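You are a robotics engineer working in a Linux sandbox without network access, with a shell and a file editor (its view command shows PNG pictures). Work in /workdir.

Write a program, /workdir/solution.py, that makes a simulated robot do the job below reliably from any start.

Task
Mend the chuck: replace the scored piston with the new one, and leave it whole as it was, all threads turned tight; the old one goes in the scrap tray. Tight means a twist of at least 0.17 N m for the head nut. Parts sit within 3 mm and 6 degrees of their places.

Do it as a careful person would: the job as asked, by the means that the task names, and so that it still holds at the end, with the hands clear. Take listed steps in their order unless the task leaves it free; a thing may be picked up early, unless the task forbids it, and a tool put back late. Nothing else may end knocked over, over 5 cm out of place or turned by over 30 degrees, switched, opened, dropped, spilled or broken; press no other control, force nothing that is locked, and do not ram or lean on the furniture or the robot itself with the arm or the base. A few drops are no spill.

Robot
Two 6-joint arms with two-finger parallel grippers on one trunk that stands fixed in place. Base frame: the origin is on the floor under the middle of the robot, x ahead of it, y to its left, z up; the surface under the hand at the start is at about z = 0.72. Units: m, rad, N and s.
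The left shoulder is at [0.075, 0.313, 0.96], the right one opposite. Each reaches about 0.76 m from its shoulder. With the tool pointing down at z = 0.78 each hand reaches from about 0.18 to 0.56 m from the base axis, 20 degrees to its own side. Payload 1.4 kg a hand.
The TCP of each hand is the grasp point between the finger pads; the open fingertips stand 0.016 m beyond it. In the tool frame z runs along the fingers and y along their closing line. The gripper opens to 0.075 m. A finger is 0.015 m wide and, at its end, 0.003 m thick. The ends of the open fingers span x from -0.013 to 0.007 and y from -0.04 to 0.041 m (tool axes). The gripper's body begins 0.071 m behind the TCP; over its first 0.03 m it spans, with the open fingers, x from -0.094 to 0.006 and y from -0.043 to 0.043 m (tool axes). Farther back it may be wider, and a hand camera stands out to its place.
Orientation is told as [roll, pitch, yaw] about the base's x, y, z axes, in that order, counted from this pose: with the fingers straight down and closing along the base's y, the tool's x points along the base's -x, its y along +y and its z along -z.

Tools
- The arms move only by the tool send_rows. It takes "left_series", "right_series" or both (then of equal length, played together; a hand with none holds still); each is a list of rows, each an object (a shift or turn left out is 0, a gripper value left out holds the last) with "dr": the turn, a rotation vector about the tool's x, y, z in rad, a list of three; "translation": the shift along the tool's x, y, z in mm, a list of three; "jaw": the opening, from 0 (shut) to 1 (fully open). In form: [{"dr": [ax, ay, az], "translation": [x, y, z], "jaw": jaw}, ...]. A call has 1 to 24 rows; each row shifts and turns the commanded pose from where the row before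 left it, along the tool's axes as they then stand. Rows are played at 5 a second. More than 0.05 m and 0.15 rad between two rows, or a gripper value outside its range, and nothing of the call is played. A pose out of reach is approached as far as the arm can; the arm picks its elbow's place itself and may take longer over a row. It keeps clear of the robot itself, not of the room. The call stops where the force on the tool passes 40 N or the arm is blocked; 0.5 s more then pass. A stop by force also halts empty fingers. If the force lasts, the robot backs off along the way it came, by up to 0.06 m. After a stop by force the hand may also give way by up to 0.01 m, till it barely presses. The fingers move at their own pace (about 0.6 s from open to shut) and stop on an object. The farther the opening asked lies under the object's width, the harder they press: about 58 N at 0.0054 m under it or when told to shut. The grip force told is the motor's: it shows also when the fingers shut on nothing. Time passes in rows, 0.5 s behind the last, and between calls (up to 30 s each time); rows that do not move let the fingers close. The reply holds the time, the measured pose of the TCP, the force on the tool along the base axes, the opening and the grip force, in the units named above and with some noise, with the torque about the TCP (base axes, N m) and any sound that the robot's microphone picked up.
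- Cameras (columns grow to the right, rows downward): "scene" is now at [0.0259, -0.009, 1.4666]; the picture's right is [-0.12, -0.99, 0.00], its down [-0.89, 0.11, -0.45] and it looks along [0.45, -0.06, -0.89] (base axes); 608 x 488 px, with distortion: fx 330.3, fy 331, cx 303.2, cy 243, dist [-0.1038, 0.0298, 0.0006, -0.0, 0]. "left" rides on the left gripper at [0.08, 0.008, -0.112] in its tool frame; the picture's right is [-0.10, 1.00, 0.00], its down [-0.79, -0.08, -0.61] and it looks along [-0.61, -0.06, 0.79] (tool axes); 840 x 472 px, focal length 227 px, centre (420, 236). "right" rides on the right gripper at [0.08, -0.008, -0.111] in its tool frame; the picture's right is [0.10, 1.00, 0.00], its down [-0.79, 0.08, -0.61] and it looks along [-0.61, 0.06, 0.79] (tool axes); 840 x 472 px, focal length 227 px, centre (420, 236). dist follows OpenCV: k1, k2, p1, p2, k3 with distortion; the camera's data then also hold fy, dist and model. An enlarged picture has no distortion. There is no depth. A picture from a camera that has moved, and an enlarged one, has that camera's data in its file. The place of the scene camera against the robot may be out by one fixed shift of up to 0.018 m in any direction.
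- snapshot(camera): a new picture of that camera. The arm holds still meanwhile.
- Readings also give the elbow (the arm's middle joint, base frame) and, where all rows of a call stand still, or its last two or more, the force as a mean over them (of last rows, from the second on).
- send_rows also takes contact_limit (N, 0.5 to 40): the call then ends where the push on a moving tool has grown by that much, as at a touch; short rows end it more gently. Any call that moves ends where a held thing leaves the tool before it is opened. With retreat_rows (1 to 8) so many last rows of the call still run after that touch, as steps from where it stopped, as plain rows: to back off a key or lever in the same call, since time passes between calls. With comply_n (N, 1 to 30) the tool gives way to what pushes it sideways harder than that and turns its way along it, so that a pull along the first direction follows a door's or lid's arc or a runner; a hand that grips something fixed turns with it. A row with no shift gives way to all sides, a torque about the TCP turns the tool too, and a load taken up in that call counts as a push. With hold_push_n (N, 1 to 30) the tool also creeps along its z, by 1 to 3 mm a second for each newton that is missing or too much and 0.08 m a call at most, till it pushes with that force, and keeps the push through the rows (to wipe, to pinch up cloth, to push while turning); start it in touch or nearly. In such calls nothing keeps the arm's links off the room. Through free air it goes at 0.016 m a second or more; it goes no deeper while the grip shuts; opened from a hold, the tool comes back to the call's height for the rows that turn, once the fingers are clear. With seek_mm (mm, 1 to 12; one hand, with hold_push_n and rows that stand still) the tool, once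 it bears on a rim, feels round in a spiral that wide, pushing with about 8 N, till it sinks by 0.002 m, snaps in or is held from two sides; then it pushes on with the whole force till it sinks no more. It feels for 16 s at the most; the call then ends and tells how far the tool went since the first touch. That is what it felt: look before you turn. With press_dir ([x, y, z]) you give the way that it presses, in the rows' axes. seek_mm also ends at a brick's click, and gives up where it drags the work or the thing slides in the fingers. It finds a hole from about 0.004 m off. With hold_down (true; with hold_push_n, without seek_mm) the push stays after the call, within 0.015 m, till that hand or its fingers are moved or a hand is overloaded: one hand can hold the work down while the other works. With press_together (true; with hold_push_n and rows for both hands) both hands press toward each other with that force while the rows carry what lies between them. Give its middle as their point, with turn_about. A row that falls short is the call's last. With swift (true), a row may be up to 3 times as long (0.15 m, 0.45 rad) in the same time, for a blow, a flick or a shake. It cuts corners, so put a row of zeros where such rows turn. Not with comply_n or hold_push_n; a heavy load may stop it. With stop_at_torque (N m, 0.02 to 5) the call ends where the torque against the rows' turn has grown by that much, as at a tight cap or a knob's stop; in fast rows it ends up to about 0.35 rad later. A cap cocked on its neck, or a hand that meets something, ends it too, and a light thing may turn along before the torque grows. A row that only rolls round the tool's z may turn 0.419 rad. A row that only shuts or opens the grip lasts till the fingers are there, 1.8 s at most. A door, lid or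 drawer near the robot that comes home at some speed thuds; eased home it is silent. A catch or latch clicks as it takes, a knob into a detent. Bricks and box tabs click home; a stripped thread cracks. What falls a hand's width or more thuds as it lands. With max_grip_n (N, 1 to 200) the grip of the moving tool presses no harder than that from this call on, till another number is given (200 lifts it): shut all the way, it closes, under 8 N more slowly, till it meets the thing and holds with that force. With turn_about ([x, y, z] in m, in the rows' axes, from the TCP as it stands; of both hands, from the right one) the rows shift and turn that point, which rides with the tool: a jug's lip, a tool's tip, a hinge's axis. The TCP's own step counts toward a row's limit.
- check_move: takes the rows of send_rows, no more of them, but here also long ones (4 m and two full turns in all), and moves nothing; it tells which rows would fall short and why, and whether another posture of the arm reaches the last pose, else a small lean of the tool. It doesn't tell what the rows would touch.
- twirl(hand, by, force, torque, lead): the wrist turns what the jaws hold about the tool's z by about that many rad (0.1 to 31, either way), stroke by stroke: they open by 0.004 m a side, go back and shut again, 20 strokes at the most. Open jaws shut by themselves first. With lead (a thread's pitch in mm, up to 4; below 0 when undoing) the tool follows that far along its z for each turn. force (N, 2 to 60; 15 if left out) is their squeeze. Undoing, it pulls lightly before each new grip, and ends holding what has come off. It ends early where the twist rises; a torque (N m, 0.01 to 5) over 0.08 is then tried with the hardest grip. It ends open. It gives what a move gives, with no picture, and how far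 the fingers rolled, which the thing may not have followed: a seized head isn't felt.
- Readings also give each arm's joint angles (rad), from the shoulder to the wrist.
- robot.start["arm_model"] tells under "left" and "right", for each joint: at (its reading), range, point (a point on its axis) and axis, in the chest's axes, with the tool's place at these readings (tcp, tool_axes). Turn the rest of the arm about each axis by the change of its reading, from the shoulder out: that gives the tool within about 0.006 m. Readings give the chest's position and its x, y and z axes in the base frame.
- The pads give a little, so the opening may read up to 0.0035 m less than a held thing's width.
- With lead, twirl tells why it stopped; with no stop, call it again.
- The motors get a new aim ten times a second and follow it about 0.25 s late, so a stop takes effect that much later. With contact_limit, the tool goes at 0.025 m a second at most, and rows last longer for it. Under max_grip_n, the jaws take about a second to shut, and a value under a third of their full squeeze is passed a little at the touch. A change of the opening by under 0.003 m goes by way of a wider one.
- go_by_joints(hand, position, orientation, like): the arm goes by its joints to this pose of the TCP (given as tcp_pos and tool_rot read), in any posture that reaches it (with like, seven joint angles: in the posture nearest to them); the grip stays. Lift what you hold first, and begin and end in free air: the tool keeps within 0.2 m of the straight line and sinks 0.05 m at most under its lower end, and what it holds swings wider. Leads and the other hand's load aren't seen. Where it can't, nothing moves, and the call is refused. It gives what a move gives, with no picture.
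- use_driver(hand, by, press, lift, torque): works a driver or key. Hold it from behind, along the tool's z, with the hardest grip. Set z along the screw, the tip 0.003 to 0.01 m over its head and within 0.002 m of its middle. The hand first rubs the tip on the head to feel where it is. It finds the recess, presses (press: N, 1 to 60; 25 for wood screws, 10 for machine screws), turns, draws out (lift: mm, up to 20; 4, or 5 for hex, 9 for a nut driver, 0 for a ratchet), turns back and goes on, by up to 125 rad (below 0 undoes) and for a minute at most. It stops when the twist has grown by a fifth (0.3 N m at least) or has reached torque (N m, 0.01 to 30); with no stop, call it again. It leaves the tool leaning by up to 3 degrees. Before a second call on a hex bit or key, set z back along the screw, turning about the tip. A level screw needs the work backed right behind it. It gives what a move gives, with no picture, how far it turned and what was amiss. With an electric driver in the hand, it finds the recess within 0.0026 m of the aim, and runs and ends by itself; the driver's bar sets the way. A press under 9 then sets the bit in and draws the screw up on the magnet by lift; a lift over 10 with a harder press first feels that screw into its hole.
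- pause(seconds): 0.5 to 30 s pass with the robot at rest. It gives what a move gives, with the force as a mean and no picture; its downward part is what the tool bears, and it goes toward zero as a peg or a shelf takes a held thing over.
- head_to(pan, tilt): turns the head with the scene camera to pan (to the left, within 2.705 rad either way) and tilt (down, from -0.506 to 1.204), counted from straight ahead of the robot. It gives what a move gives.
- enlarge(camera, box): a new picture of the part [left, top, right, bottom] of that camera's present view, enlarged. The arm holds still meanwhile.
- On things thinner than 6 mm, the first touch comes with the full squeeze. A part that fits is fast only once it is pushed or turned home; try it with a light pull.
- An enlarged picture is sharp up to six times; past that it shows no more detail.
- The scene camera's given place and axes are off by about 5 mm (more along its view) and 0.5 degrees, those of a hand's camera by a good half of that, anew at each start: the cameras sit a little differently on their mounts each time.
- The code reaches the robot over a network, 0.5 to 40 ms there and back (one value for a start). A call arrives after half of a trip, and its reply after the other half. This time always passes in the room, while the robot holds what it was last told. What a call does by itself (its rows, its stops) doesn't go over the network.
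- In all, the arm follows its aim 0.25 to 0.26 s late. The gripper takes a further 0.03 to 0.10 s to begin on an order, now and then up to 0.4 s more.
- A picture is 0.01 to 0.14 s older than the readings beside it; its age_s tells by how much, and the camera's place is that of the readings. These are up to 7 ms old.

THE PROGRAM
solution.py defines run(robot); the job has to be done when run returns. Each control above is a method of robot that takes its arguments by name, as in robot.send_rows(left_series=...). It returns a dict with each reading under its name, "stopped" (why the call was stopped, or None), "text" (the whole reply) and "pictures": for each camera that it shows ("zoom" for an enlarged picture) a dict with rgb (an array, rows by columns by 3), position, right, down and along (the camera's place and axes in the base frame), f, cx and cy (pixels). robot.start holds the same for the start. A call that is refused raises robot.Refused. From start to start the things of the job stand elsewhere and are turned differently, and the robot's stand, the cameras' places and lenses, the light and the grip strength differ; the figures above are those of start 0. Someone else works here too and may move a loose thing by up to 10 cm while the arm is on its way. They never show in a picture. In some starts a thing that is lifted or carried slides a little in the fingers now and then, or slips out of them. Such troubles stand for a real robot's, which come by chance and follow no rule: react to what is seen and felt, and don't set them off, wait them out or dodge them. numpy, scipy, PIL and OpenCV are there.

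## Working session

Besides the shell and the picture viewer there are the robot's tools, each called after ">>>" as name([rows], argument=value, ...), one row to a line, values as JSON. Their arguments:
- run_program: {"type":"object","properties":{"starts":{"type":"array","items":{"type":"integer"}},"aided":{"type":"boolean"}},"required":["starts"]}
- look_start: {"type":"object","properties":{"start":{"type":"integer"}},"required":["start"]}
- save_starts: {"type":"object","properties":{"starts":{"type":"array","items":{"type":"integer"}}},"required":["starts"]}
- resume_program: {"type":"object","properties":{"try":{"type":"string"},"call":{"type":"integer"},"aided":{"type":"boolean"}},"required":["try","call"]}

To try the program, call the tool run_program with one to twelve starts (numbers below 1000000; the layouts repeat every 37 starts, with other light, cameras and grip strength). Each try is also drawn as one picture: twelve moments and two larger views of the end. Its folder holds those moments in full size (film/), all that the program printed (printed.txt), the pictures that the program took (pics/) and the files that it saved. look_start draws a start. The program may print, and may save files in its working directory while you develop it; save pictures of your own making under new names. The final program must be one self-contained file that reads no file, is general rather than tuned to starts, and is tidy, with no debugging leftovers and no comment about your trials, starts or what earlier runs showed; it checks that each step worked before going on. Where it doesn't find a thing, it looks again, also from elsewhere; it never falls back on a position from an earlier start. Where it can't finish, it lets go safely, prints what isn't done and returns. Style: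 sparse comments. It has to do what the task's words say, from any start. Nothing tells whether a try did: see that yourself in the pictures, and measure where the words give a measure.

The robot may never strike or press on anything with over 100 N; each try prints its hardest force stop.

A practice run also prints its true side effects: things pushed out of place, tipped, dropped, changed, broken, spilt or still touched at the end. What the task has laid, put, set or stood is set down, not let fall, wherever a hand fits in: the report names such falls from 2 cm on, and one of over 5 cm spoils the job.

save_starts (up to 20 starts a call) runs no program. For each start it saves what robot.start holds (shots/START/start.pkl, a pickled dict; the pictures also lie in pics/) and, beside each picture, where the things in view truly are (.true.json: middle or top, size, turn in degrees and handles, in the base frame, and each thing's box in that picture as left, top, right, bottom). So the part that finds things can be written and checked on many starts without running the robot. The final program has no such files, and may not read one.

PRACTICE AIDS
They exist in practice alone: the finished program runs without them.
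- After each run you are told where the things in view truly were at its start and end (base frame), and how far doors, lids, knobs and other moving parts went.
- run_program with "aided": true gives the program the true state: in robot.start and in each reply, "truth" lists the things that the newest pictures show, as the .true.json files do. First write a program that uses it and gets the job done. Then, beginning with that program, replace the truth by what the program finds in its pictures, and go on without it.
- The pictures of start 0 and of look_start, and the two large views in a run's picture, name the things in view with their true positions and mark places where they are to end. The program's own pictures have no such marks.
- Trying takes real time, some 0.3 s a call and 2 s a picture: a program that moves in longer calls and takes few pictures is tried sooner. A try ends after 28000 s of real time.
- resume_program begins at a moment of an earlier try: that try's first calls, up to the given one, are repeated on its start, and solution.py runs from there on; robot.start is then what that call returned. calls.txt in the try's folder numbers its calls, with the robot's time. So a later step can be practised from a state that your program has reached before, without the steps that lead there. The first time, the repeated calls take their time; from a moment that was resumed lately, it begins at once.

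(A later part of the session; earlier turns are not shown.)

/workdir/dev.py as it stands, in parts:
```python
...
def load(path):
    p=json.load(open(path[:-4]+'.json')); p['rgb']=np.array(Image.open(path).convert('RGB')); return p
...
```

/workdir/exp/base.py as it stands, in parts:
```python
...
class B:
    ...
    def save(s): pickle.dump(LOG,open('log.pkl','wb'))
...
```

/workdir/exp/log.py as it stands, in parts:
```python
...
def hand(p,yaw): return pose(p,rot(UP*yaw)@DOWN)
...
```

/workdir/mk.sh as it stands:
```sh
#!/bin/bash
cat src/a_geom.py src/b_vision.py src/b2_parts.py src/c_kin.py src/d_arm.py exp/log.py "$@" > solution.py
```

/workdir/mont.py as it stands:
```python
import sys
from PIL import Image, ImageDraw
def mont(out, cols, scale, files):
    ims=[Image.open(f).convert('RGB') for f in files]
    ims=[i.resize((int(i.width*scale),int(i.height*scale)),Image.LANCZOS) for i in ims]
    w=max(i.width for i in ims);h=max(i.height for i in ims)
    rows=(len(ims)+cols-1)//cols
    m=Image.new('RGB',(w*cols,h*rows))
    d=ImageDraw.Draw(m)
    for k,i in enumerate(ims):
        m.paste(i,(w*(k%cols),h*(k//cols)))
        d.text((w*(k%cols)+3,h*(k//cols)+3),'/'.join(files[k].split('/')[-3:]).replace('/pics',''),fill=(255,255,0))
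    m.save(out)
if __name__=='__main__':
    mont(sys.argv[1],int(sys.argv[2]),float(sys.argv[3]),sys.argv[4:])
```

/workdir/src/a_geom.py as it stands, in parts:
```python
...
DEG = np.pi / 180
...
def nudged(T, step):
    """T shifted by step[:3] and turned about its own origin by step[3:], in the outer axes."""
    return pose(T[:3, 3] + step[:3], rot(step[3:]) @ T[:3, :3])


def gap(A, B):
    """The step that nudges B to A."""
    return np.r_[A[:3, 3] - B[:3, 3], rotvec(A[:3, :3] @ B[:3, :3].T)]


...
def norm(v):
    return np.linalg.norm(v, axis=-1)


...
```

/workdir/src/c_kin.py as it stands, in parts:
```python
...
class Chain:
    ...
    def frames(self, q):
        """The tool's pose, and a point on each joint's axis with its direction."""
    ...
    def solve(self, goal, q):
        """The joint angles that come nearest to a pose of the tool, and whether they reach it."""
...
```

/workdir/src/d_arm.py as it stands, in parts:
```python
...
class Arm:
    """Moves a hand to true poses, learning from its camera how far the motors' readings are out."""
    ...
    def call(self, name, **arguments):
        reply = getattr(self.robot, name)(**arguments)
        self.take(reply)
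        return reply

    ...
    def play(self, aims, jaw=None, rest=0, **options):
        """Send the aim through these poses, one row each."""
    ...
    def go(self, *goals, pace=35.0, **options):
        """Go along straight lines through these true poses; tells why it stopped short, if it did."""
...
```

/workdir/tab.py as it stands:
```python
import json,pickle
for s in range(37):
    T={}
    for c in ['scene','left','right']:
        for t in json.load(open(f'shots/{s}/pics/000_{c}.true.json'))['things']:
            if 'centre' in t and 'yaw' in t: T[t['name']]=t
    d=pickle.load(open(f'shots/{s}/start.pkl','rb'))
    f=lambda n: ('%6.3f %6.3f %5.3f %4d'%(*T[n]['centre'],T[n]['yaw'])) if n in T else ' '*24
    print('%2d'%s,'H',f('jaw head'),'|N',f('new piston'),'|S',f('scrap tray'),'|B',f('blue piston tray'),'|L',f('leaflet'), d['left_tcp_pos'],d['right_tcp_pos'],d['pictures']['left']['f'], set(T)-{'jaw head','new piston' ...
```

```bash
cd /workdir && cat model0.py; python3 tab.py | cut -c1-130; cat shots/0/pics/000_scene.true.json | head -c 3500; ls runs/008_start0 runs/008_start0/pics | head -40
```

```text
STUFF = {
    'table': ((205, 185, 145), (205, 185, 145), 0.25, 0.08),
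    'black': ((40, 38, 33), (35, 33, 28), 0.3, 0.1),
    'body': ((120, 130, 90), (100, 103, 66), 0.25, 0.1),
    'label': ((165, 152, 127), (165, 152, 127), 0.2, 0.08),
    'gasket': ((110, 42, 34), (88, 35, 27), 0.25, 0.2),
    'head': ((80, 80, 64), (64, 59, 42), 0.25, 0.1),
    'steel': ((185, 170, 146), (150, 132, 100), 0.4, 0.12),
    'brass': ((190, 150, 75), (160, 120, 50), 0.4, 0.2),
    'ring': ((45, 55, 75), (45, 55, 75), 0.3, 0.3),
    'hole': ((35, 30, 22), (35, 30, 22), 0.6, 0.2),
    'finger': ((55, 52, 47), (55, 52, 47), 0.3, 0.1),
}
STUFF_ROW = {name: k for k, name in enumerate(STUFF)}
LOOKS = np.array([[*tone(v[side]), v[2], v[3], v[3]] for v in STUFF.values() for side in (0, 1)], np.float32)
P=dict(pl=148,pw=76,pz=8,bx=66,by=30.5,bd=9.5,bz=13,bl=112,bw=44,br=4,lw=60,l0=18,l1=46,lx=0,gz0=66,gz1=71,hz=97,jo=27,ji=11.5,jn=16.5,jw=12.75,hh=12.4,nd=24.6,nk=7,nh=6.5,nz=18,gr=4)
def body(P):
    return [slab('black',P['pl'],P['pw'],1.5,0,P['pz']),slab('body',P['bl'],P['bw'],P['br'],P['pz'],P['gz0']),slab('label',P['lw'],0.2,0,P['l0'],P['l1'],at=(P['lx'],-P['bw']/2))]+[disc('steel',P['bd'],P['pz'],P['bz'],at=(a*P['bx'],b*P['by'])) for a in(1,-1) for b in(1,-1)]
def head(P,z=0):
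    S=[slab('head',112,44,P['br'],z,z+26),hole(P['hh'],z+26)]
    for a in(1,-1):
        for b in(1,-1):
            c=np.array([(P['jn'],0),(P['jo'],0),(P['jo'],P['jw']),(P['ji'],P['jw'])])*(a,b)
            S.append(Solid('black',c[::a*b],0,z+26,z+34))
    return S
def nut(P,z=0,at=(0,0)):
    return [disc('steel',P['nd'],z+P['nk'],z+P['nz'],at),hole(P['nh'],z+P['nz'],at)]
def whole(P):
    z=P['gz1']
    return body(P)+[slab('gasket',116,48,P['gr'],P['gz0'],z)]+head(P,z)+nut(P,z+26,(45,0))+nut(P,z+26,(-45,0))
from scipy.spatial import cKDTree
def bundle(items,P,free,iters=4,intr=False):
    # items: [shot, builder, T, group, others]
    for it in range(iters):
        rows=[];rs=[];G=sorted({i[3] for i in items}); n=len(free)+6*len(items)+3*len(G); fits=[]
        for k,item in enumerate(items):
            s,bld,T,g=item[:4]; oth=item[4] if len(item)>4 else ()
            f=Fit([s],bld(P),T,stiffness(20,8),oth,slack=1.0); item[2]=f.T; fits.append(f)
            o=Outline(s,bld(P),f.T,oth); blur=3 if it<iters-2 else 1.5
            off,like=o.candidates(s,8); w=like*np.exp(-.5*(off/blur)**2); miss=(w*off).sum(1)/(w.sum(1)+1e-9); wt=np.sqrt(w.sum(1)/(w.sum(1)+.15))
            A=np.zeros((len(miss),n)); J=f.linear(s,o)[0]; A[:,len(free)+6*k:len(free)+6*k+6]=J
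            eye=apply(inv(f.T),s.T[:3,3]); E=[x.edges(eye)[0] for x in bld(P)]; lab=lambda E:np.vstack([np.c_[e,np.full(len(e),i*1000.)] for i,e in enumerate(E)])
            for j,name in enumerate(free):
                Q=dict(P);Q[name]+=1e-4; pts=lab([x.edges(eye)[0] for x in bld(Q)]); d,i=cKDTree(pts).query(np.c_[o.points,o.owner*1000.])
                dp=(pts[i,:3]-o.points)/1e-4*(d<1e-3)[:,None]; A[:,j]=(J[:,:3]*(dp@f.T[:3,:3].T)).sum(1)
            c=n-3*len(G)+3*G.index(g)
            A[:,c]=((o.pixels-s.centre)*o.normal).sum(1); A[:,c+1:c+3]=o.normal*s.f
            rows.append(A*wt[:,None]);rs.append(miss*wt)
        A=np.vstack(rows);r=np.concatenate(rs); reg=np.r_[np.full(len(free),.3),np.full(6*len(items),1e-3),np.full(3*len(G),1e3 if intr else 1e14)]
        H=A.T@A+np.diag(reg); x=np.linalg.solve(H,A.T@r); sd=np.sqrt(np.diag(np.linalg.inv(H)))
        for j,name in enumerate(free): P[name]+=x[j]
        for k,item in enumerate(items):
            item[2]=nudged(item[2],x[len(free)+6*k:len(free)+6*k+6]); c=n-3*len(G)+3*G.index(item[3]); s=item[0]
            s.centre=s.centre+x[c+1:c+3]*s.f; s.f*=1+x[c]
        print('rms',np.sqrt(np.mean(r**2)).round(3),np.array([f.score for f in fits]),x[-3*len(G):]*100 if intr else '',sd[-3*len(G):]*100 if intr else '')
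    print(' '.join(f'{a}={P[a]:.2f}({sd[j]:.2f})' for j,a in enumerate(free)))
    return fits
def hide_dark(s,v0):
    m=(cv2.GaussianBlur(s.rgb,(0,0),1).max(2)<85).astype(np.uint8); yy=(np.arange(s.size[1])-s.centre[1])/s.f; m[yy<v0]=0
    s.hidden=cv2.dilate(m,np.ones((9,9),np.uint8))
P.update(pl=149.3,pw=78,pz=8.3,bx=66.3,by=31.1,bd=9.4,bz=12.1,bl=112,bw=44,br=3,lw=60,l0=21.6,l1=50,gz0=66.5,jo=26.9,ji=11.4,jn=16.6,jw=12.7,hh=11.5,nd=25,nk=8.9,nh=6.3,nz=17.8,gr=3)
 0 H  0.435  0.178 0.808  -90 |N  0.276 -0.257 0.742  -57 |S  0.453 -0.068 0.732   18 |B  0.365 -0.272 0.725  -90 |L  0.661 -0.014
 1 H  0.504 -0.111 0.808 -135 |N  0.372 -0.225 0.742  -68 |S  0.273 -0.297 0.732 -146 |B  0.136 -0.380 0.725 -135 |L  0.634 -0.396
 2 H  0.485  0.128 0.808  -90 |N  0.367 -0.205 0.742  -52 |S  0.468 -0.157 0.732   84 |B  0.415 -0.322 0.725  -90 |L              
 3 H  0.485  0.228 0.808  -90 |N  0.362 -0.280 0.746 -108 |S  0.430 -0.047 0.732  145 |B  0.394 -0.267 0.725 -118 |L              
 4 H  0.385  0.228 0.808  -90 |N  0.322 -0.272 0.742   71 |S  0.415  0.064 0.732  -10 |B  0.361 -0.204 0.725  -67 |L              
 5 H  0.535  0.228 0.808  -90 |N  0.442 -0.113 0.742  -46 |S  0.608  0.025 0.732   93 |B  0.465 -0.222 0.725  -90 |L              
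 6 H  0.485  0.228 0.808  -90 |N  0.361 -0.088 0.742  -23 |S  0.565 -0.222 0.732  -90 |B  0.415 -0.222 0.725  -90 |L              
 7 H  0.485  0.228 0.808  -90 |N  0.323 -0.137 0.742   65 |S  0.384  0.001 0.732   99 |B  0.415 -0.222 0.725  -90 |L              
 8 H  0.535  0.128 0.808  -90 |N  0.446 -0.304 0.746   21 |S  0.571 -0.103 0.732  109 |B  0.443 -0.346 0.725  -99 |L              
 9 H  0.485  0.128 0.808  -90 |N  0.527 -0.155 0.742  167 |S  0.493 -0.031 0.732  -71 |B  0.415 -0.322 0.725  -90 |L              
10 H  0.385  0.228 0.808  -90 |N  0.396 -0.102 0.742 -179 |S  0.389  0.020 0.732   43 |B  0.315 -0.222 0.725  -90 |L              
11 H  0.504 -0.111 0.808 -135 |N  0.275 -0.140 0.742 -166 |S  0.328 -0.310 0.732 -134 |B  0.136 -0.380 0.725 -135 |L  0.628 -0.413
12 H  0.485  0.128 0.808  -90 |N  0.600 -0.069 0.742  -28 |S  0.370 -0.085 0.732 -148 |B  0.415 -0.322 0.725  -90 |L              
13 H  0.485  0.228 0.808  -90 |N  0.344 -0.250 0.746   96 |S  0.565 -0.222 0.732  -90 |B  0.391 -0.222 0.725 -115 |L              
14 H  0.485  0.178 0.808  -90 |N  0.511 -0.270 0.742 -138 |S  0.450 -0.104 0.732  126 |B  0.415 -0.272 0.725  -90 |L              
15 H  0.535  0.228 0.808  -90 |N  0.382 -0.035 0.742  164 |S  0.521 -0.065 0.732  164 |B  0.465 -0.222 0.725  -90 |L              
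16 H  0.535  0.178 0.808  -90 |N  0.414 -0.133 0.742  109 |S  0.521  0.008 0.732   23 |B  0.465 -0.272 0.725  -90 |L              
17 H  0.485  0.128 0.808  -90 |N  0.433 -0.165 0.742  157 |S  0.534 -0.192 0.732   91 |B  0.415 -0.322 0.725  -90 |L              
18 H  0.485  0.228 0.808  -90 |N  0.443 -0.093 0.742  167 |S  0.565 -0.222 0.732  -90 |B  0.415 -0.222 0.725  -90 |L              
19 H  0.504 -0.111 0.808 -135 |N  0.354 -0.234 0.742  -80 |S  0.243 -0.486 0.732 -135 |B  0.136 -0.380 0.725 -135 |L  0.625 -0.470
20 H  0.385  0.178 0.808  -90 |N  0.464 -0.170 0.742 -157 |S  0.335  0.033 0.732  -24 |B  0.315 -0.272 0.725  -90 |L  0.679 -0.014
21 H  0.485  0.178 0.808  -90 |N  0.340  0.033 0.742  127 |S  0.494  0.013 0.732   44 |B  0.415 -0.272 0.725  -90 |L              
22 H  0.435  0.228 0.808  -90 |N  0.348 -0.226 0.746  155 |S  0.337 -0.046 0.732  -89 |B  0.380 -0.255 0.725  -72 |L              
23 H  0.535  0.078 0.808  -90 |N  0.507 -0.120 0.742  132 |S  0.619 -0.103 0.732  169 |B  0.465 -0.372 0.725  -90 |L              
24 H  0.485  0.228 0.808  -90 |N  0.319 -0.157 0.742  -99 |S  0.425 -0.071 0.732   -8 |B  0.415 -0.222 0.725  -90 |L              
25 H  0.485  0.128 0.808  -90 |N  0.506 -0.081 0.742  -16 |S                          |B  0.415 -0.322 0.725  -90 |L              
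26 H  0.435  0.228 0.808  -90 |N  0.416 -0.182 0.746  159 |S  0.419  0.068 0.732  114 |B  0.400 -0.155 0.725  -73 |L              
27 H  0.485  0.228 0.808  -90 |N  0.358  0.005 0.742 -120 |S  0.513 -0.023 0.732   33 |B  0.415 -0.222 0.725  -90 |L              
28 H  0.485  0.228 0.808  -90 |N  0.360 -0.310 0.742 -119 |S  0.459 -0.018 0.732   -9 |B  0.415 -0.222 0.725  -90 |L              
29 H  0.385  0.178 0.808  -90 |N  0.369 -0.152 0.742  154 |S  0.422  0.017 0.732 -101 |B  0.315 -0.272 0.725  -90 |L  0.666  0.090
30 H  0.385  0.178 0.808  -90 |N  0.468 -0.235 0.746 -115 |S  0.423 -0.085 0.732  -96 |B  0.440 -0.266 0.725  -75 |L  0.686  0.107
31 H  0.435  0.228 0.808  -90 |N  0.278  0.020 0.742  136 |S  0.515 -0.222 0.732  -90 |B  0.365 -0.222 0.725  -90 |L              
32 H  0.485  0.228 0.808  -90 |N  0.531 -0.163 0.742  -97 |S  0.541 -0.029 0.732  151 |B  0.415 -0.222 0.725  -90 |L              
33 H  0.435  0.178 0.808  -90 |N  0.559 -0.177 0.742   38 |S  0.391 -0.082 0.732  -91 |B  0.365 -0.272 0.725  -90 |L              
34 H  0.485  0.228 0.808  -90 |N  0.583 -0.039 0.742   66 |S  0.565 -0.222 0.732  -90 |B  0.415 -0.222 0.725  -90 |L              
35 H  0.385  0.178 0.808  -90 |N  0.456  0.001 0.742   29 |S  0.465 -0.272 0.732  -90 |B  0.315 -0.272 0.725  -90 |L              
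36 H  0.485  0.228 0.808  -90 |N  0.446  0.077 0.742  106 |S  0.565 -0.222 0.732  -90 |B  0.415 -0.222 0.725  -90 |L              
{"time_s": 0.0, "things": [{"name": "new piston", "centre": [0.276, -0.257, 0.742], "size": [0.024, 0.024, 0.044], "yaw": -57.0, "tilt": 0, "foot_top_z": [0.72, 0.764], "box": [387, 271, 399, 284]}, {"name": "head gasket", "centre": [0.435, 0.178, 0.788], "size": [0.116, 0.048, 0.005], "yaw": -90.0, "tilt": 0, "foot_top_z": [0.786, 0.791], "box": [173, 213, 224, 237]}, {"name": "jaw head", "centre": [0.435, 0.178, 0.808], "size": [0.112, 0.044, 0.034], "yaw": -90.0, "tilt": 0, "foot_top_z": [0.791, 0.825], "box": [170, 208, 223, 235]}, {"name": "head nut", "centre": [0.435, 0.223, 0.826], "size": [0.025, 0.025, 0.018], "yaw": -90.0, "tilt": 0, "foot_top_z": [0.817, 0.835], "box": [167, 212, 180, 224]}, {"name": "head nut", "centre": [0.435, 0.133, 0.826], "size": [0.025, 0.025, 0.018], "yaw": -90.0, "tilt": 0, "foot_top_z": [0.817, 0.835], "box": [208, 208, 221, 219]}, {"name": "scrap tray", "top": [0.453, -0.068, 0.724], "size": [0.124, 0.104], "yaw": 18.0}, {"name": "scrap tray", "centre": [0.453, -0.068, 0.732], "size": [0.13, 0.11, 0.025], "yaw": 18.0, "tilt": 0, "foot_top_z": [0.72, 0.745], "box": [274, 195, 333, 249]}, {"name": "blue piston tray", "centre": [0.365, -0.272, 0.725], "size": [0.12, 0.1, 0.011], "yaw": -90.0, "tilt": 0, "foot_top_z": [0.72, 0.731], "box": [363, 224, 418, 265]}, {"name": "spray bottle", "centre": [0.55, 0.6, 1.035], "size": [0.111, 0.058, 0.27], "yaw": -20.0, "tilt": 0, "foot_top_z": [0.9, 1.17], "box": [-7, 133, 20, 192]}, {"name": "sponge", "centre": [0.47, 0.77, 0.916], "corners": [[0.492, 0.72, 0.903], [0.508, 0.809, 0.903], [0.449, 0.819, 0.917], [0.433, 0.731, 0.929]], "top_z": 0.932}, {"name": "leaflet",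 "centre": [0.661, -0.014, 0.853], "size": [0.42, 0.193, 0.265], "yaw": -91.0, "tilt": 0, "foot_top_z": [0.72, 0.985], "box": [169, 63, 323, 195]}]}runs/008_start0:
calls.txt
film
film.png
log.pkl
out.txt
pics
printed.txt
solution.py

runs/008_start0/pics:
000_left.json
000_left.png
000_right.json
000_right.png
000_scene.json
000_scene.png
003_zoom.json
003_zoom.png
006_zoom.json
006_zoom.png
008_zoom.json
008_zoom.png
010_zoom.json
010_zoom.png
013_zoom.json
013_zoom.png
015_zoom.json
015_zoom.png
018_zoom.json
018_zoom.png
021_zoom.json
021_zoom.png
024_zoom.json
024_zoom.png
028_zoom.json
028_zoom.png
036_zoom.json
036_zoom.png
040_zoom.json
```

View /workdir/start0/pics/000_scene.png

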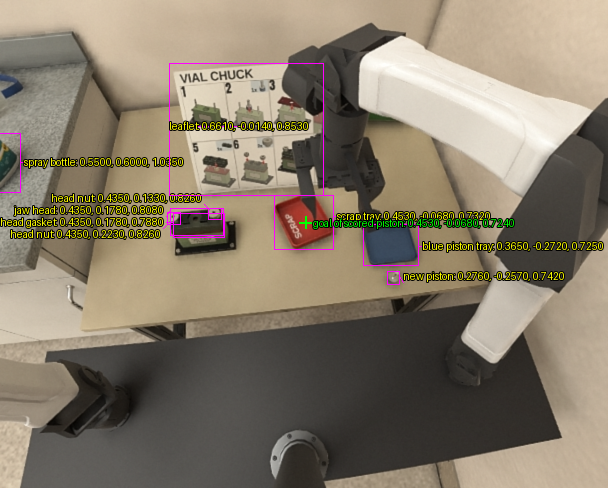

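```bash
cd /workdir && ls pics runs/003_start8/pics runs/004_start0/pics | head -80; head -c 5000 runs/008_start0/out.txt; nproc; free -g
```

```text
pics:
a.png
b.png
m0.png
m1.png
m2.png
m3.png

runs/003_start8/pics:
000_left.json
000_left.png
000_right.json
000_right.png
000_scene.json
000_scene.png
001_zoom.json
001_zoom.png
002_zoom.json
002_zoom.png
003_zoom.json
003_zoom.png
004_zoom.json
004_zoom.png
005_zoom.json
005_zoom.png
006_zoom.json
006_zoom.png

runs/004_start0/pics:
000_left.json
000_left.png
000_right.json
000_right.png
000_scene.json
000_scene.png
060_left.json
060_left.png
063_left.json
063_left.png
064_zoom.json
064_zoom.png
066_left.json
066_left.png
067_zoom.json
067_zoom.png
068_scene.json
068_scene.png
072_left.json
072_left.png
073_zoom.json
073_zoom.png
074_scene.json
074_scene.png
076_zoom.json
076_zoom.png
mount 0.674568509691091 [ 0.76 -0.6   2.1  -0.16 -0.08 -0.04]
  fix 0.72 808 [-0.96 -1.17  0.53 -0.41 -2.27 -1.06]
  fix 0.71 900 [ 0.71 -0.15  0.52 -0.18 -0.05  0.03]
  fix 0.74 680 [-0.27 -0.13 -1.6   0.04  0.31  0.25]
  fix 0.73 850 [ 0.99  0.03  0.29 -0.02 -0.13  0.15]
  fix 0.68 498 [ 0.13 -0.11  0.22 -0.04  0.3  -0.26]
  fix 0.68 502 [ 0.12  0.09 -0.06 -0.07 -0.    0.  ]
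  fix 0.68 461 [ 0.51 -0.09  0.71 -0.2  -0.09 -0.14]
  see  0.77 91 [435.13 223.18 817.82] [-0.27  1.7 ]
   TRUTH [('head nut', [0.435, 0.223, 0.826], -90.0, 0), ('head nut', [0.435, 0.133, 0.826], -90.0, 0)]
22 shut T [435.3 223.2 843.9] aim-read [-0.5 -0.2 -2.9  0.   0.5 -0. ] F [ 0.4 -0.2  1.3] M [0.03 0.03 0.03] w 23.2 58
23 turned T [435.6 222.6 843.7] aim-read [-0.9 -1.1  0.1 -0.7  0.2  0.3] F [ 3.3 -1.8  3.4] M [ 0.36  0.13 -0.02] w 23.2 58
  fix 0.67 495 [-0.82  0.21  0.47  0.11 -0.11  0.17]
  see  0.65 62 [435.3  224.38 815.9 ] [ 0.34 -1.69]
   TRUTH [('head nut', [0.435, 0.223, 0.826], 89.0, 0), ('head nut', [0.435, 0.133, 0.826], -90.0, 0)]
25 open T [434.1 222.5 843.4] aim-read [-0.1 -0.8  0.8 -0.8 -0.   0.1] F [ 2.  -0.1  0.2] M [ 0.03  0.01 -0.06] w 33.2 0
26 back T [434.9 227.3 840.8] aim-read [ 0.5 -2.   2.2 -0.1 -0.3 -0.5] F [ 3.5 -0.3  0.4] M [0.02 0.06 0.06] w 33.2 0
  fix 0.68 458 [ 0.19 -0.42  0.29 -0.04  0.01 -0.03]
  see  0.74 91 [435.04 223.02 818.02] [0.22 2.01]
   TRUTH [('head nut', [0.435, 0.223, 0.826], 89.0, 0), ('head nut', [0.435, 0.133, 0.826], -90.0, 0)]
32 shut T [434.8 222.4 843. ] aim-read [ 0.6 -1.   1.   0.  -0.1 -0.1] F [-0.2 -0.1  0.2] M [0.02 0.06 0.02] w 23.2 58
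33 turned T [435.6 223.4 843.1] aim-read [-0.9 -2.3 -0.4 -0.7  0.   0.5] F [ 4.4 -0.7 -0.2] M [-0.16 -0.23 -0.09] w 23.2 58
  fix 0.67 483 [-0.33  0.44  0.07  0.01 -0.13  0.05]
  see  0.67 59 [435.59 224.14 816.54] [-0.52 -1.43]
   TRUTH [('head nut', [0.435, 0.223, 0.827], -93.0, 0), ('head nut', [0.435, 0.133, 0.826], -90.0, 0)]
35 open T [434.1 224.3 842.2] aim-read [ 0.4 -2.1  0.5 -0.7  0.1  0.5] F [ 2.1  0.1 -0.7] M [ 0.05  0.04 -0.04] w 33.2 0
36 back T [435.3 225.8 842.9] aim-read [ 0.  -1.3  0.8 -0.3 -0.1 -0.4] F [ 7.8 -2.1 -0.7] M [-0.04  0.11  0.09] w 33.2 0
  fix 0.67 457 [ 0.3   0.01  0.14 -0.12  0.06 -0.01]
  see  0.76 91 [434.9  223.17 818.68] [0.55 1.58]
   TRUTH [('head nut', [0.435, 0.223, 0.827], -92.0, 0), ('head nut', [0.435, 0.133, 0.826], -90.0, 0)]
40 shut T [435.1 223.4 842.6] aim-read [ 0.3 -1.4  0.2 -0.2 -0.1 -0.2] F [3.  0.5 0.2] M [-0.01 -0.03 -0.01] w 23.2 58
41 turned T [435.  222.7 843. ] aim-read [-0.5 -2.   0.4 -0.7  0.3  0.3] F [ 8.9 -0.8  0.9] M [ 0.1   0.44 -0.08] w 23.2 58
  fix 0.67 497 [-0.18  0.28 -0.19  0.03 -0.04  0.1 ]
  see  0.68 60 [435.37 224.09 817.13] [-0.38 -1.13]
   TRUTH [('head nut', [0.435, 0.223, 0.827], 87.0, 0), ('head nut', [0.435, 0.133, 0.826], -90.0, 0)]
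43 open T [434.9 223.6 842.5] aim-read [-0.3 -1.9  0.7 -0.8  0.2  0.4] F [-0.8  0.7  0.1] M [-0.03 -0.01 -0.03] w 33.2 0
44 back T [434.5 227.  842.9] aim-read [ 0.9 -2.4  1.3 -0.1 -0.4 -0.3] F [-0.8  0.1 -0.4] M [ 0.04 -0.06  0.04] w 33.2 0
  fix 0.67 463 [ 0.15  0.01  0.64 -0.06 -0.   -0.1 ]
  see  0.77 91 [434.89 223.13 819.16] [0.67 1.76]
   TRUTH [('head nut', [0.435, 0.223, 0.827], 88.0, 0), ('head nut', [0.435, 0.133, 0.826], -90.0, 0)]
55 shut T [434.7 222.3 844.1] aim-read [ 0.2  0.2 -1.7  0.   0.2  0. ] F [-0.9  0.7 -0.6] M [0.13 0.17 0.05] w 23.2 58
56 turned T [434.7 223.1 844.3] aim-read [ 0.3 -0.5 -0.3 -0.5  0.1  0.9] F [ 1.1  0.8 -4.4] M [-0.06 -0.45 -0.11] w 23.2 58
  fix 0.67 487 [ 0.55  0.94 -0.08 -0.06 -0.11  0.11]
  see  0.68 60 [435.46 224.09 817.68] [-0.34 -1.29]
   TRUTH [('head nut', [0.435, 0.223, 0.828], -94.0, 0), ('head nut', [0.435, 0.133, 0.826], -90.0, 0)]
58 open T [434.9 225.1 843.2] aim-read [ 0.7 -1.5  0.7 -0.5 -0.1  0.3] F [-0.7 -0.2  0.1] M [ 0.05  0.   -0.05] w 33.2 0
59 back T [435.4 228.2 843.4] aim-read [ 0.1 -2.9  1.3  0.1 -0.1 -0.4] F [ 4.3 -1.2 -0.8] M [0.06 0.05 0.07] w 33.2 0
  fix 0.67 461 [ 0.05 -0.17 -0.07 -0.11 -0.   -0.03]
  see  0.75 91 [435.13 223.17 819.88] [0.09 1.65]
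   TRUTH [('head nut', [0.435, 0.223, 0.828], -94.0, 0), ('head nut', [0.435, 0.133, 0.826], -90.0, 0)]
69 shut T [434.8 222.9 843.8] aim-read [ 0.5 -0.7  0.8  0.1 -0.3  0. ] F [-0.7 -0.4  0. ] M [0.16 0.05 0.03] w 23.2 58
70 turned T [434.9 224.2 843.8] aim-read [ 0.  -1.3  0.7 -0.3  0.   0.3] F [-5.9 -1.3 -0.4] M [ 0.15 -0.01 -0.11] w 23.2 59
  fix 0.68 490 [ 0.1  -0.6   0.4  -0.13 -0.18 -0.01]
  see  0.68 59 [435.39 224.1  818.17] [-0.21 -1.36]
   TRUTH [('head nut', [0.435, 0.223, 0.828], 86.0, 0), ('head nut', [0.435, 0.133, 0.826], -90.0, 0)]
72 open T [435.3 224.  844.2] aim-read [ 0.  -0.8  0.7 -0.3  0.1  0.4] F [-0.2 -0.3 -0.2] M [0. 0. 0.] w 33.2 0
73 back T [434.1 227.  844.1] aim-read [ 1.1 -3.2  1.  -0.2 -0.3 -0.5] F [ 1.  -0.5 -1. ] M [ 0.04 -0.04  0.08] w 33.2 0
  fix 0.67 466 [ 0.64 -0.07  0.21 -0.13 -0.11  0.01]
  see  0.74 90 [435.16 223.18 820.38] [0.09 1.8 ]
   TRUTH [('head nut', [0.435,2
               total        used        free      shared  buff/cache   available
Mem:               3           0           3           0           0           3
Swap:              0           0           0
```

```bash
cd /workdir && python3 mont.py pics/a.png 3 0.75 runs/003_start8/pics/00[1-6]_zoom.png
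```

```text
(no output)
```

View /workdir/pics/a.png

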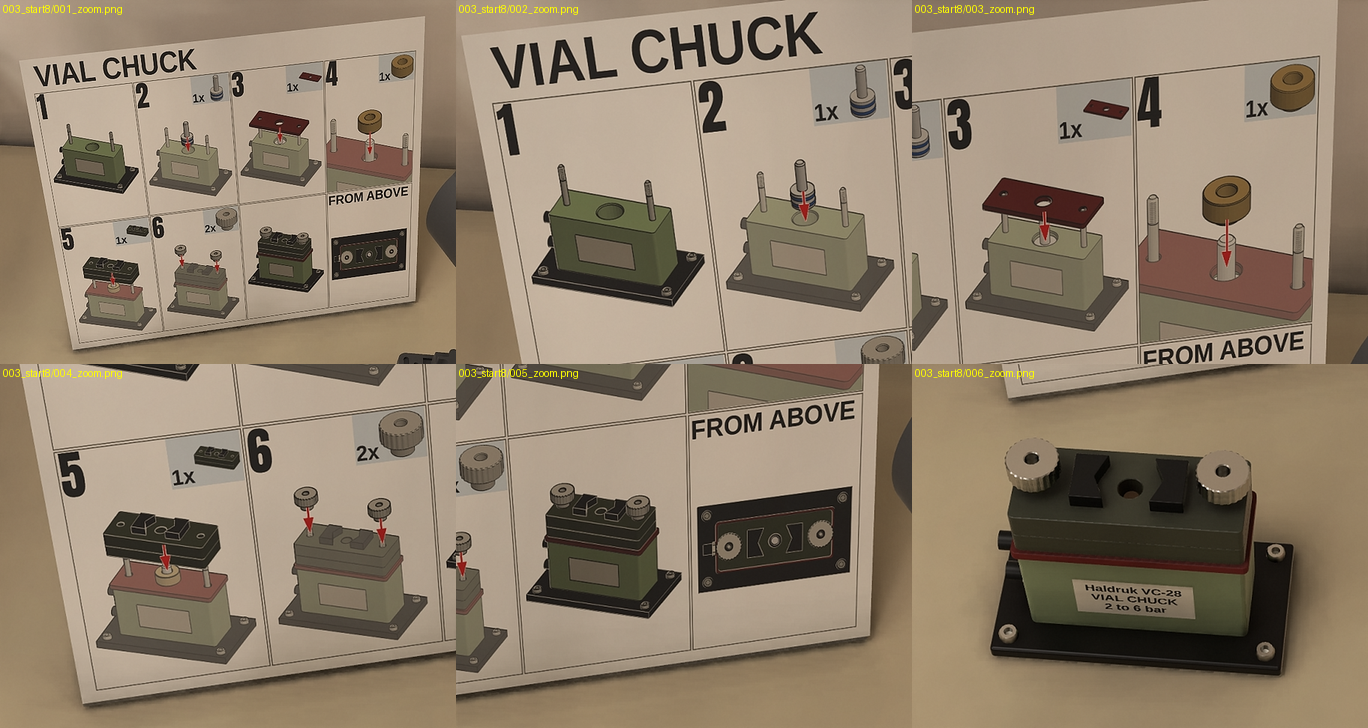

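```bash
cd /workdir && python3 - <<'E'
import pickle
for s in range(37):
    d=pickle.load(open(f'shots/{s}/start.pkl','rb')); print(s,[round(v,2) for v in d['left_tcp_pos']],[round(v,2) for v in d['right_tcp_pos']],d['head pan, tilt'],end=' | ' if s%2==0 else '\n')
d=pickle.load(open(f'shots/0/start.pkl','rb')); print(); print(d['arm_model']['left'])
E
python3 mont.py pics/a.png 3 0.8 shots/{19,23,4,12,20,11}/pics/000_scene.png
```

```text
0 [0.24, 0.49, 0.99] [0.32, -0.11, 0.99] [-0.124, 1.105] | 1 [0.27, 0.0, 0.99] [0.32, -0.28, 0.99] [-0.51, 1.054]
2 [0.26, 0.47, 0.99] [0.31, -0.13, 0.99] [0.061, 1.049] | 3 [0.31, 0.24, 0.99] [0.27, -0.04, 0.99] [-0.091, 1.077]
4 [0.31, 0.25, 0.99] [0.27, -0.03, 1.01] [-0.051, 1.101] | 5 [0.29, 0.26, 0.99] [0.27, -0.06, 0.99] [0.255, 0.993]
6 [0.23, 0.5, 0.99] [0.27, -0.06, 0.99] [0.222, 0.904] | 7 [0.21, 0.51, 1.02] [0.27, -0.05, 0.99] [0.047, 1.077]
8 [0.26, 0.47, 0.99] [0.3, -0.15, 0.99] [0.082, 1.038] | 9 [0.33, 0.22, 0.99] [0.32, -0.11, 0.99] [0.045, 1.004]
10 [0.28, 0.28, 1.03] [0.27, -0.04, 0.99] [0.138, 1.108] | 11 [0.27, 0.04, 0.99] [0.31, -0.31, 0.99] [-0.379, 1.056]
12 [0.29, 0.16, 1.02] [0.27, -0.06, 0.99] [0.005, 1.051] | 13 [0.24, 0.48, 1.02] [0.26, -0.08, 0.99] [-0.208, 0.904]
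14 [0.25, 0.48, 0.99] [0.26, -0.08, 0.99] [-0.054, 1.049] | 15 [0.3, 0.25, 1.02] [0.27, -0.04, 0.99] [0.182, 0.997]
16 [0.23, 0.5, 0.99] [0.27, -0.04, 0.99] [0.155, 1.005] | 17 [0.29, 0.17, 0.99] [0.25, -0.1, 1.03] [0.068, 1.019]
18 [0.31, 0.24, 0.99] [0.26, -0.07, 0.99] [0.042, 1.014] | 19 [0.31, 0.36, 0.99] [0.26, -0.29, 1.01] [-0.744, 0.911]
20 [0.33, 0.22, 0.99] [0.27, -0.04, 0.99] [0.089, 1.129] | 21 [0.32, 0.29, 0.99] [0.27, -0.01, 0.99] [0.211, 1.045]
22 [0.22, 0.5, 0.99] [0.27, -0.02, 0.99] [0.106, 0.972] | 23 [0.31, 0.13, 0.99] [0.3, -0.14, 0.99] [0.026, 0.96]
24 [0.33, 0.23, 0.99] [0.27, -0.04, 0.99] [0.126, 1.065] | 25 [0.3, 0.16, 1.02] [0.27, -0.07, 1.03] [-0.168, 0.981]
26 [0.29, 0.27, 0.99] [0.27, -0.02, 0.99] [0.178, 1.051] | 27 [0.27, 0.28, 1.01] [0.27, -0.04, 0.99] [0.157, 1.035]
28 [0.31, 0.25, 1.03] [0.27, -0.05, 0.99] [-0.024, 1.028] | 29 [0.33, 0.22, 0.99] [0.27, -0.05, 0.99] [0.086, 1.096]
30 [0.3, 0.15, 0.99] [0.27, -0.07, 0.99] [0.099, 1.082] | 31 [0.32, 0.23, 0.99] [0.27, -0.02, 0.99] [0.098, 1.101]
32 [0.22, 0.5, 0.99] [0.27, -0.04, 0.99] [0.183, 0.803] | 33 [0.24, 0.49, 1.03] [0.26, -0.09, 0.99] [-0.213, 0.967]
34 [0.32, 0.23, 0.99] [0.26, -0.07, 0.99] [-0.012, 0.986] | 35 [0.31, 0.23, 0.99] [0.26, -0.08, 0.99] [-0.049, 1.058]
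36 [0.31, 0.24, 0.99] [0.27, -0.06, 0.99] [0.038, 1.004] | 
{'at': [-0.68836, 0.06964, 0.0, 1.71932, 1.33937, 1.59052, -0.68557], 'range': [[-2.58309, 3.01942], [-1.53589, 2.05949], [0.0, 0.0], [0.03491, 3.05433], [-1.53589, 1.53589], [0.03491, 3.10669], [-2.05949, 2.05949]], 'point': [[0.06, 0.3, -0.0409], [0.0755, 0.3127, 0.0], [0.0755, 0.3127, 0.0], [0.0897, 0.3244, 0.2634], [0.2844, 0.4846, 0.2689], [0.3157, 0.5103, 0.1954], [0.2851, 0.486, 0.1596]], 'axis': [[0.0, 0.0, -1.0], [-0.6352, 0.7723, 0.0], [0.0, 0.0, 0.0], [-0.6352, 0.7723, 0.0], [-0.6352, 0.7723, 0.0], [0.7722, 0.6352, 0.0131], [0.0024, -0.0235, 0.9997]], 'slides': [False, False, False, False, False, False, False], 'tcp': [0.2408, 0.489, 0.0287], 'tool_axes': [[-1.0, -0.0028, 0.0023], [-0.0028, 0.9997, 0.0235], [-0.0024, 0.0235, -0.9997]]}
```

View /workdir/pics/a.png

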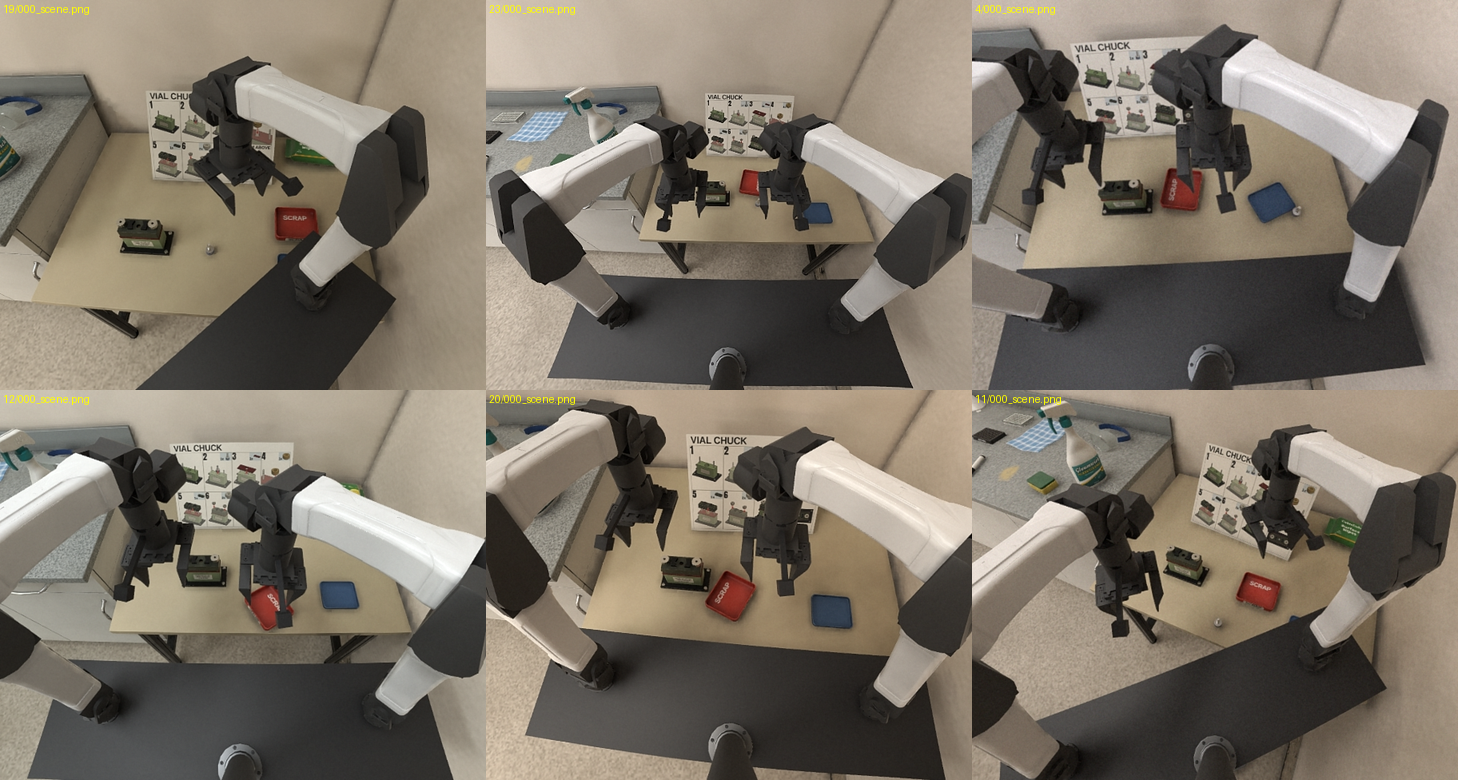

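```bash
cd /workdir && cat > exp/e6.py <<'E'
def exp(robot):
    rng=np.random.default_rng(1); out=[]
    a=Arm(robot,'left'); D=np.radians([0.13,0.3,0.22,0.22,0.25,0.22])
    mid=hand((400,260,900),0); a.go(mid)
    for k in range(70):
        size=[0.7,2,6,20,20][k%5]
        q0=a.chain.solve(a.read,a.q)[0]
        step=rng.normal(size=6)*size*np.array([1,1,.6,.002,.002,.01])
        goal=nudged(a.read if size<10 else mid,step); q1,ok=a.chain.solve(goal,q0)
        if not ok: continue
        g=gap(goal,a.read); n=int(max(norm(g[:3])/(35 if k%5==4 else 6),norm(g[3:])/.12))+1
        s=np.clip((q1-q0)/(0.04*DEG),-1,1)
        a.play([a.chain.frames(q0+(q1-q0)*(i+1)/n+s*D)[0] for i in range(n)])
        q2=a.chain.solve(a.read,a.q)[0]; r=a.read
        a.call('pause',seconds=0.5); q3=a.chain.solve(a.read,a.q)[0]
        out.append(np.r_[k%5,q0,q1,q1+s*D,q2,q3,gap(r,goal),gap(a.read,goal)])
    np.save('fr.npy',np.array(out))
E
./mk.sh exp/e6.py
```

```text
(no output)
```

>>> run_program(starts=[3,5,18], aided=true)

```text
start 3: the program ran to its end; ended at 147 s after 141 calls; force stops 0; side effects: none; picture: runs/009_start3/film.png
truly, at the start (base frame, m): new piston middle [0.362, -0.28, 0.746], turned -108.0 degrees; head gasket middle [0.485, 0.228, 0.788], turned -90.0 degrees; jaw head middle [0.485, 0.228, 0.808], turned -90.0 degrees; head nut middle [0.485, 0.273, 0.826], turned -90.0 degrees; head nut middle [0.485, 0.183, 0.826], turned -90.0 degrees; scrap tray top [0.43, -0.047, 0.724], turned 145.0 degrees; scrap tray middle [0.43, -0.047, 0.732], turned 145.0 degrees; blue piston tray middle [0.394, -0.267, 0.725], turned -118.0 degrees
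truly, at the end (base frame, m): new piston middle [0.362, -0.28, 0.746], turned -108.0 degrees; head gasket middle [0.485, 0.228, 0.788], turned -90.0 degrees; jaw head middle [0.485, 0.228, 0.808], turned -90.0 degrees; head nut middle [0.485, 0.273, 0.826], turned -90.0 degrees; head nut middle [0.485, 0.183, 0.826], turned -90.0 degrees; scrap tray top [0.43, -0.047, 0.724], turned 145.0 degrees; scrap tray middle [0.43, -0.047, 0.732], turned 145.0 degrees; blue piston tray middle [0.394, -0.267, 0.725], turned -118.0 degrees; spray bottle middle [0.6, 0.65, 1.035], turned -20.0 degrees

start 5: the program ran to its end; ended at 143 s after 141 calls; force stops 0; side effects: none; picture: runs/009_start5/film.png
truly, at the start (base frame, m): new piston middle [0.442, -0.113, 0.742], turned -46.0 degrees; head gasket middle [0.535, 0.228, 0.788], turned -90.0 degrees; jaw head middle [0.535, 0.228, 0.808], turned -90.0 degrees; head nut middle [0.535, 0.273, 0.826], turned -90.0 degrees; head nut middle [0.535, 0.183, 0.826], turned -90.0 degrees; scrap tray top [0.608, 0.025, 0.724], turned 93.0 degrees; blue piston tray middle [0.465, -0.222, 0.725], turned -90.0 degrees; scrap tray middle [0.608, 0.025, 0.732], turned 93.0 degrees
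truly, at the end (base frame, m): new piston middle [0.442, -0.113, 0.742], turned -46.0 degrees; head gasket middle [0.535, 0.228, 0.788], turned -90.0 degrees; jaw head middle [0.535, 0.228, 0.808], turned -90.0 degrees; head nut middle [0.535, 0.273, 0.826], turned -90.0 degrees; head nut middle [0.535, 0.183, 0.826], turned -90.0 degrees; scrap tray top [0.608, 0.025, 0.724], turned 93.0 degrees; blue piston tray middle [0.465, -0.222, 0.725], turned -90.0 degrees; scrap tray middle [0.608, 0.025, 0.732], turned 93.0 degrees

start 18: the program ran to its end; ended at 147 s after 141 calls; force stops 0; side effects: none; picture: runs/009_start18/film.png
truly, at the start (base frame, m): new piston middle [0.443, -0.093, 0.742], turned 167.0 degrees; head gasket middle [0.485, 0.228, 0.788], turned -90.0 degrees; jaw head middle [0.485, 0.228, 0.808], turned -90.0 degrees; head nut middle [0.485, 0.273, 0.826], turned -90.0 degrees; head nut middle [0.485, 0.183, 0.826], turned -90.0 degrees; scrap tray top [0.565, -0.222, 0.724], turned -90.0 degrees; blue piston tray middle [0.415, -0.222, 0.725], turned -90.0 degrees; scrap tray middle [0.565, -0.222, 0.732], turned -90.0 degrees
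truly, at the end (base frame, m): new piston middle [0.443, -0.093, 0.742], turned 167.0 degrees; head gasket middle [0.485, 0.228, 0.788], turned -90.0 degrees; jaw head middle [0.485, 0.228, 0.808], turned -90.0 degrees; head nut middle [0.485, 0.273, 0.826], turned -90.0 degrees; head nut middle [0.485, 0.183, 0.826], turned -90.0 degrees; scrap tray top [0.565, -0.222, 0.724], turned -90.0 degrees; blue piston tray middle [0.415, -0.222, 0.725], turned -90.0 degrees; leaflet middle [0.731, 0.107, 0.853], turned -88.0 degrees; scrap tray middle [0.565, -0.222, 0.732], turned -90.0 degrees; spray bottle middle [0.6, 0.65, 1.035], turned -20.0 degrees
```

```bash
cd /workdir && cat > t6.py <<'E'
import numpy as np,glob
np.set_printoptions(precision=2,suppress=True,linewidth=170)
try:
    import matplotlib; print('mpl')
except Exception as e: print(e)
from PIL import Image,ImageDraw
im=Image.new('RGB',(1500,750),'white'); d=ImageDraw.Draw(im)
for r,f in enumerate(sorted(glob.glob('runs/009*/fr.npy'))):
    A=np.load(f); k=A[:,0]; q0,q1,c,q2,q3=[np.degrees(A[:,1+6*i:7+6*i]) for i in range(5)]; e=A[:,31:37]; e2=A[:,37:]
    for s in range(5): print(f,s,np.sqrt((e[k==s]**2).mean(0))/[1,1,1,.01745,.01745,.01745],np.sqrt((e2[k==s]**2).mean(0))[:3])
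    print('creep',np.sqrt(((q3-q2)**2).mean(0)))
    for j in range(6):
        ox,oy=125+250*j,125+250*r; d.line((ox-120,oy,ox+120,oy),fill='gray'); d.line((ox,oy-120,ox,oy+120),fill='gray')
        for t in(-.4,-.2,.2,.4): d.line((ox-120,oy+t*200,ox+120,oy+t*200),fill=(230,230,230))
        for i in range(len(k)):
            x=np.arcsinh((c[i,j]-q0[i,j])/.3)*28; y=(c[i,j]-q2[i,j])*200
            d.ellipse((ox+x-2,oy-y-2,ox+x+2,oy-y+2),fill=['red','orange','green','blue','black'][int(k[i])])
im.save('pics/a.png')
E
python3 t6.py
```

```text
No module named 'matplotlib'
runs/009_start18/fr.npy 0 [0.73 0.75 0.6  0.12 0.17 0.19] [0.52 0.52 0.63]
runs/009_start18/fr.npy 1 [0.82 0.76 0.75 0.08 0.24 0.16] [0.9  0.68 0.83]
runs/009_start18/fr.npy 2 [0.91 0.84 1.   0.1  0.26 0.12] [0.99 0.8  1.08]
runs/009_start18/fr.npy 3 [0.73 0.49 0.61 0.13 0.23 0.14] [0.94 0.44 0.66]
runs/009_start18/fr.npy 4 [0.56 0.63 0.74 0.12 0.18 0.18] [0.8  0.51 0.89]
creep [0.07 0.06 0.09 0.09 0.08 0.06]
runs/009_start3/fr.npy 0 [0.85 0.92 0.68 0.16 0.2  0.17] [0.83 0.73 0.69]
runs/009_start3/fr.npy 1 [0.91 0.83 1.27 0.12 0.26 0.2 ] [0.89 0.74 1.19]
runs/009_start3/fr.npy 2 [1.11 0.67 1.62 0.12 0.31 0.14] [1.11 0.49 1.64]
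runs/009_start3/fr.npy 3 [1.   0.76 0.96 0.15 0.31 0.19] [1.01 0.62 0.93]
runs/009_start3/fr.npy 4 [0.95 1.09 0.94 0.16 0.25 0.15] [0.94 1.07 0.96]
creep [0.08 0.06 0.09 0.09 0.07 0.07]
runs/009_start5/fr.npy 0 [0.88 0.97 0.66 0.1  0.19 0.19] [0.9  0.81 0.62]
runs/009_start5/fr.npy 1 [0.94 0.7  0.9  0.12 0.24 0.17] [0.97 0.63 0.91]
runs/009_start5/fr.npy 2 [0.96 0.68 0.87 0.16 0.26 0.16] [1.1  0.63 0.87]
runs/009_start5/fr.npy 3 [1.07 0.61 0.76 0.14 0.28 0.16] [1.11 0.57 0.8 ]
runs/009_start5/fr.npy 4 [1.52 1.18 1.04 0.14 0.23 0.17] [1.5  1.22 1.1 ]
creep [0.06 0.06 0.09 0.1  0.06 0.07]
```

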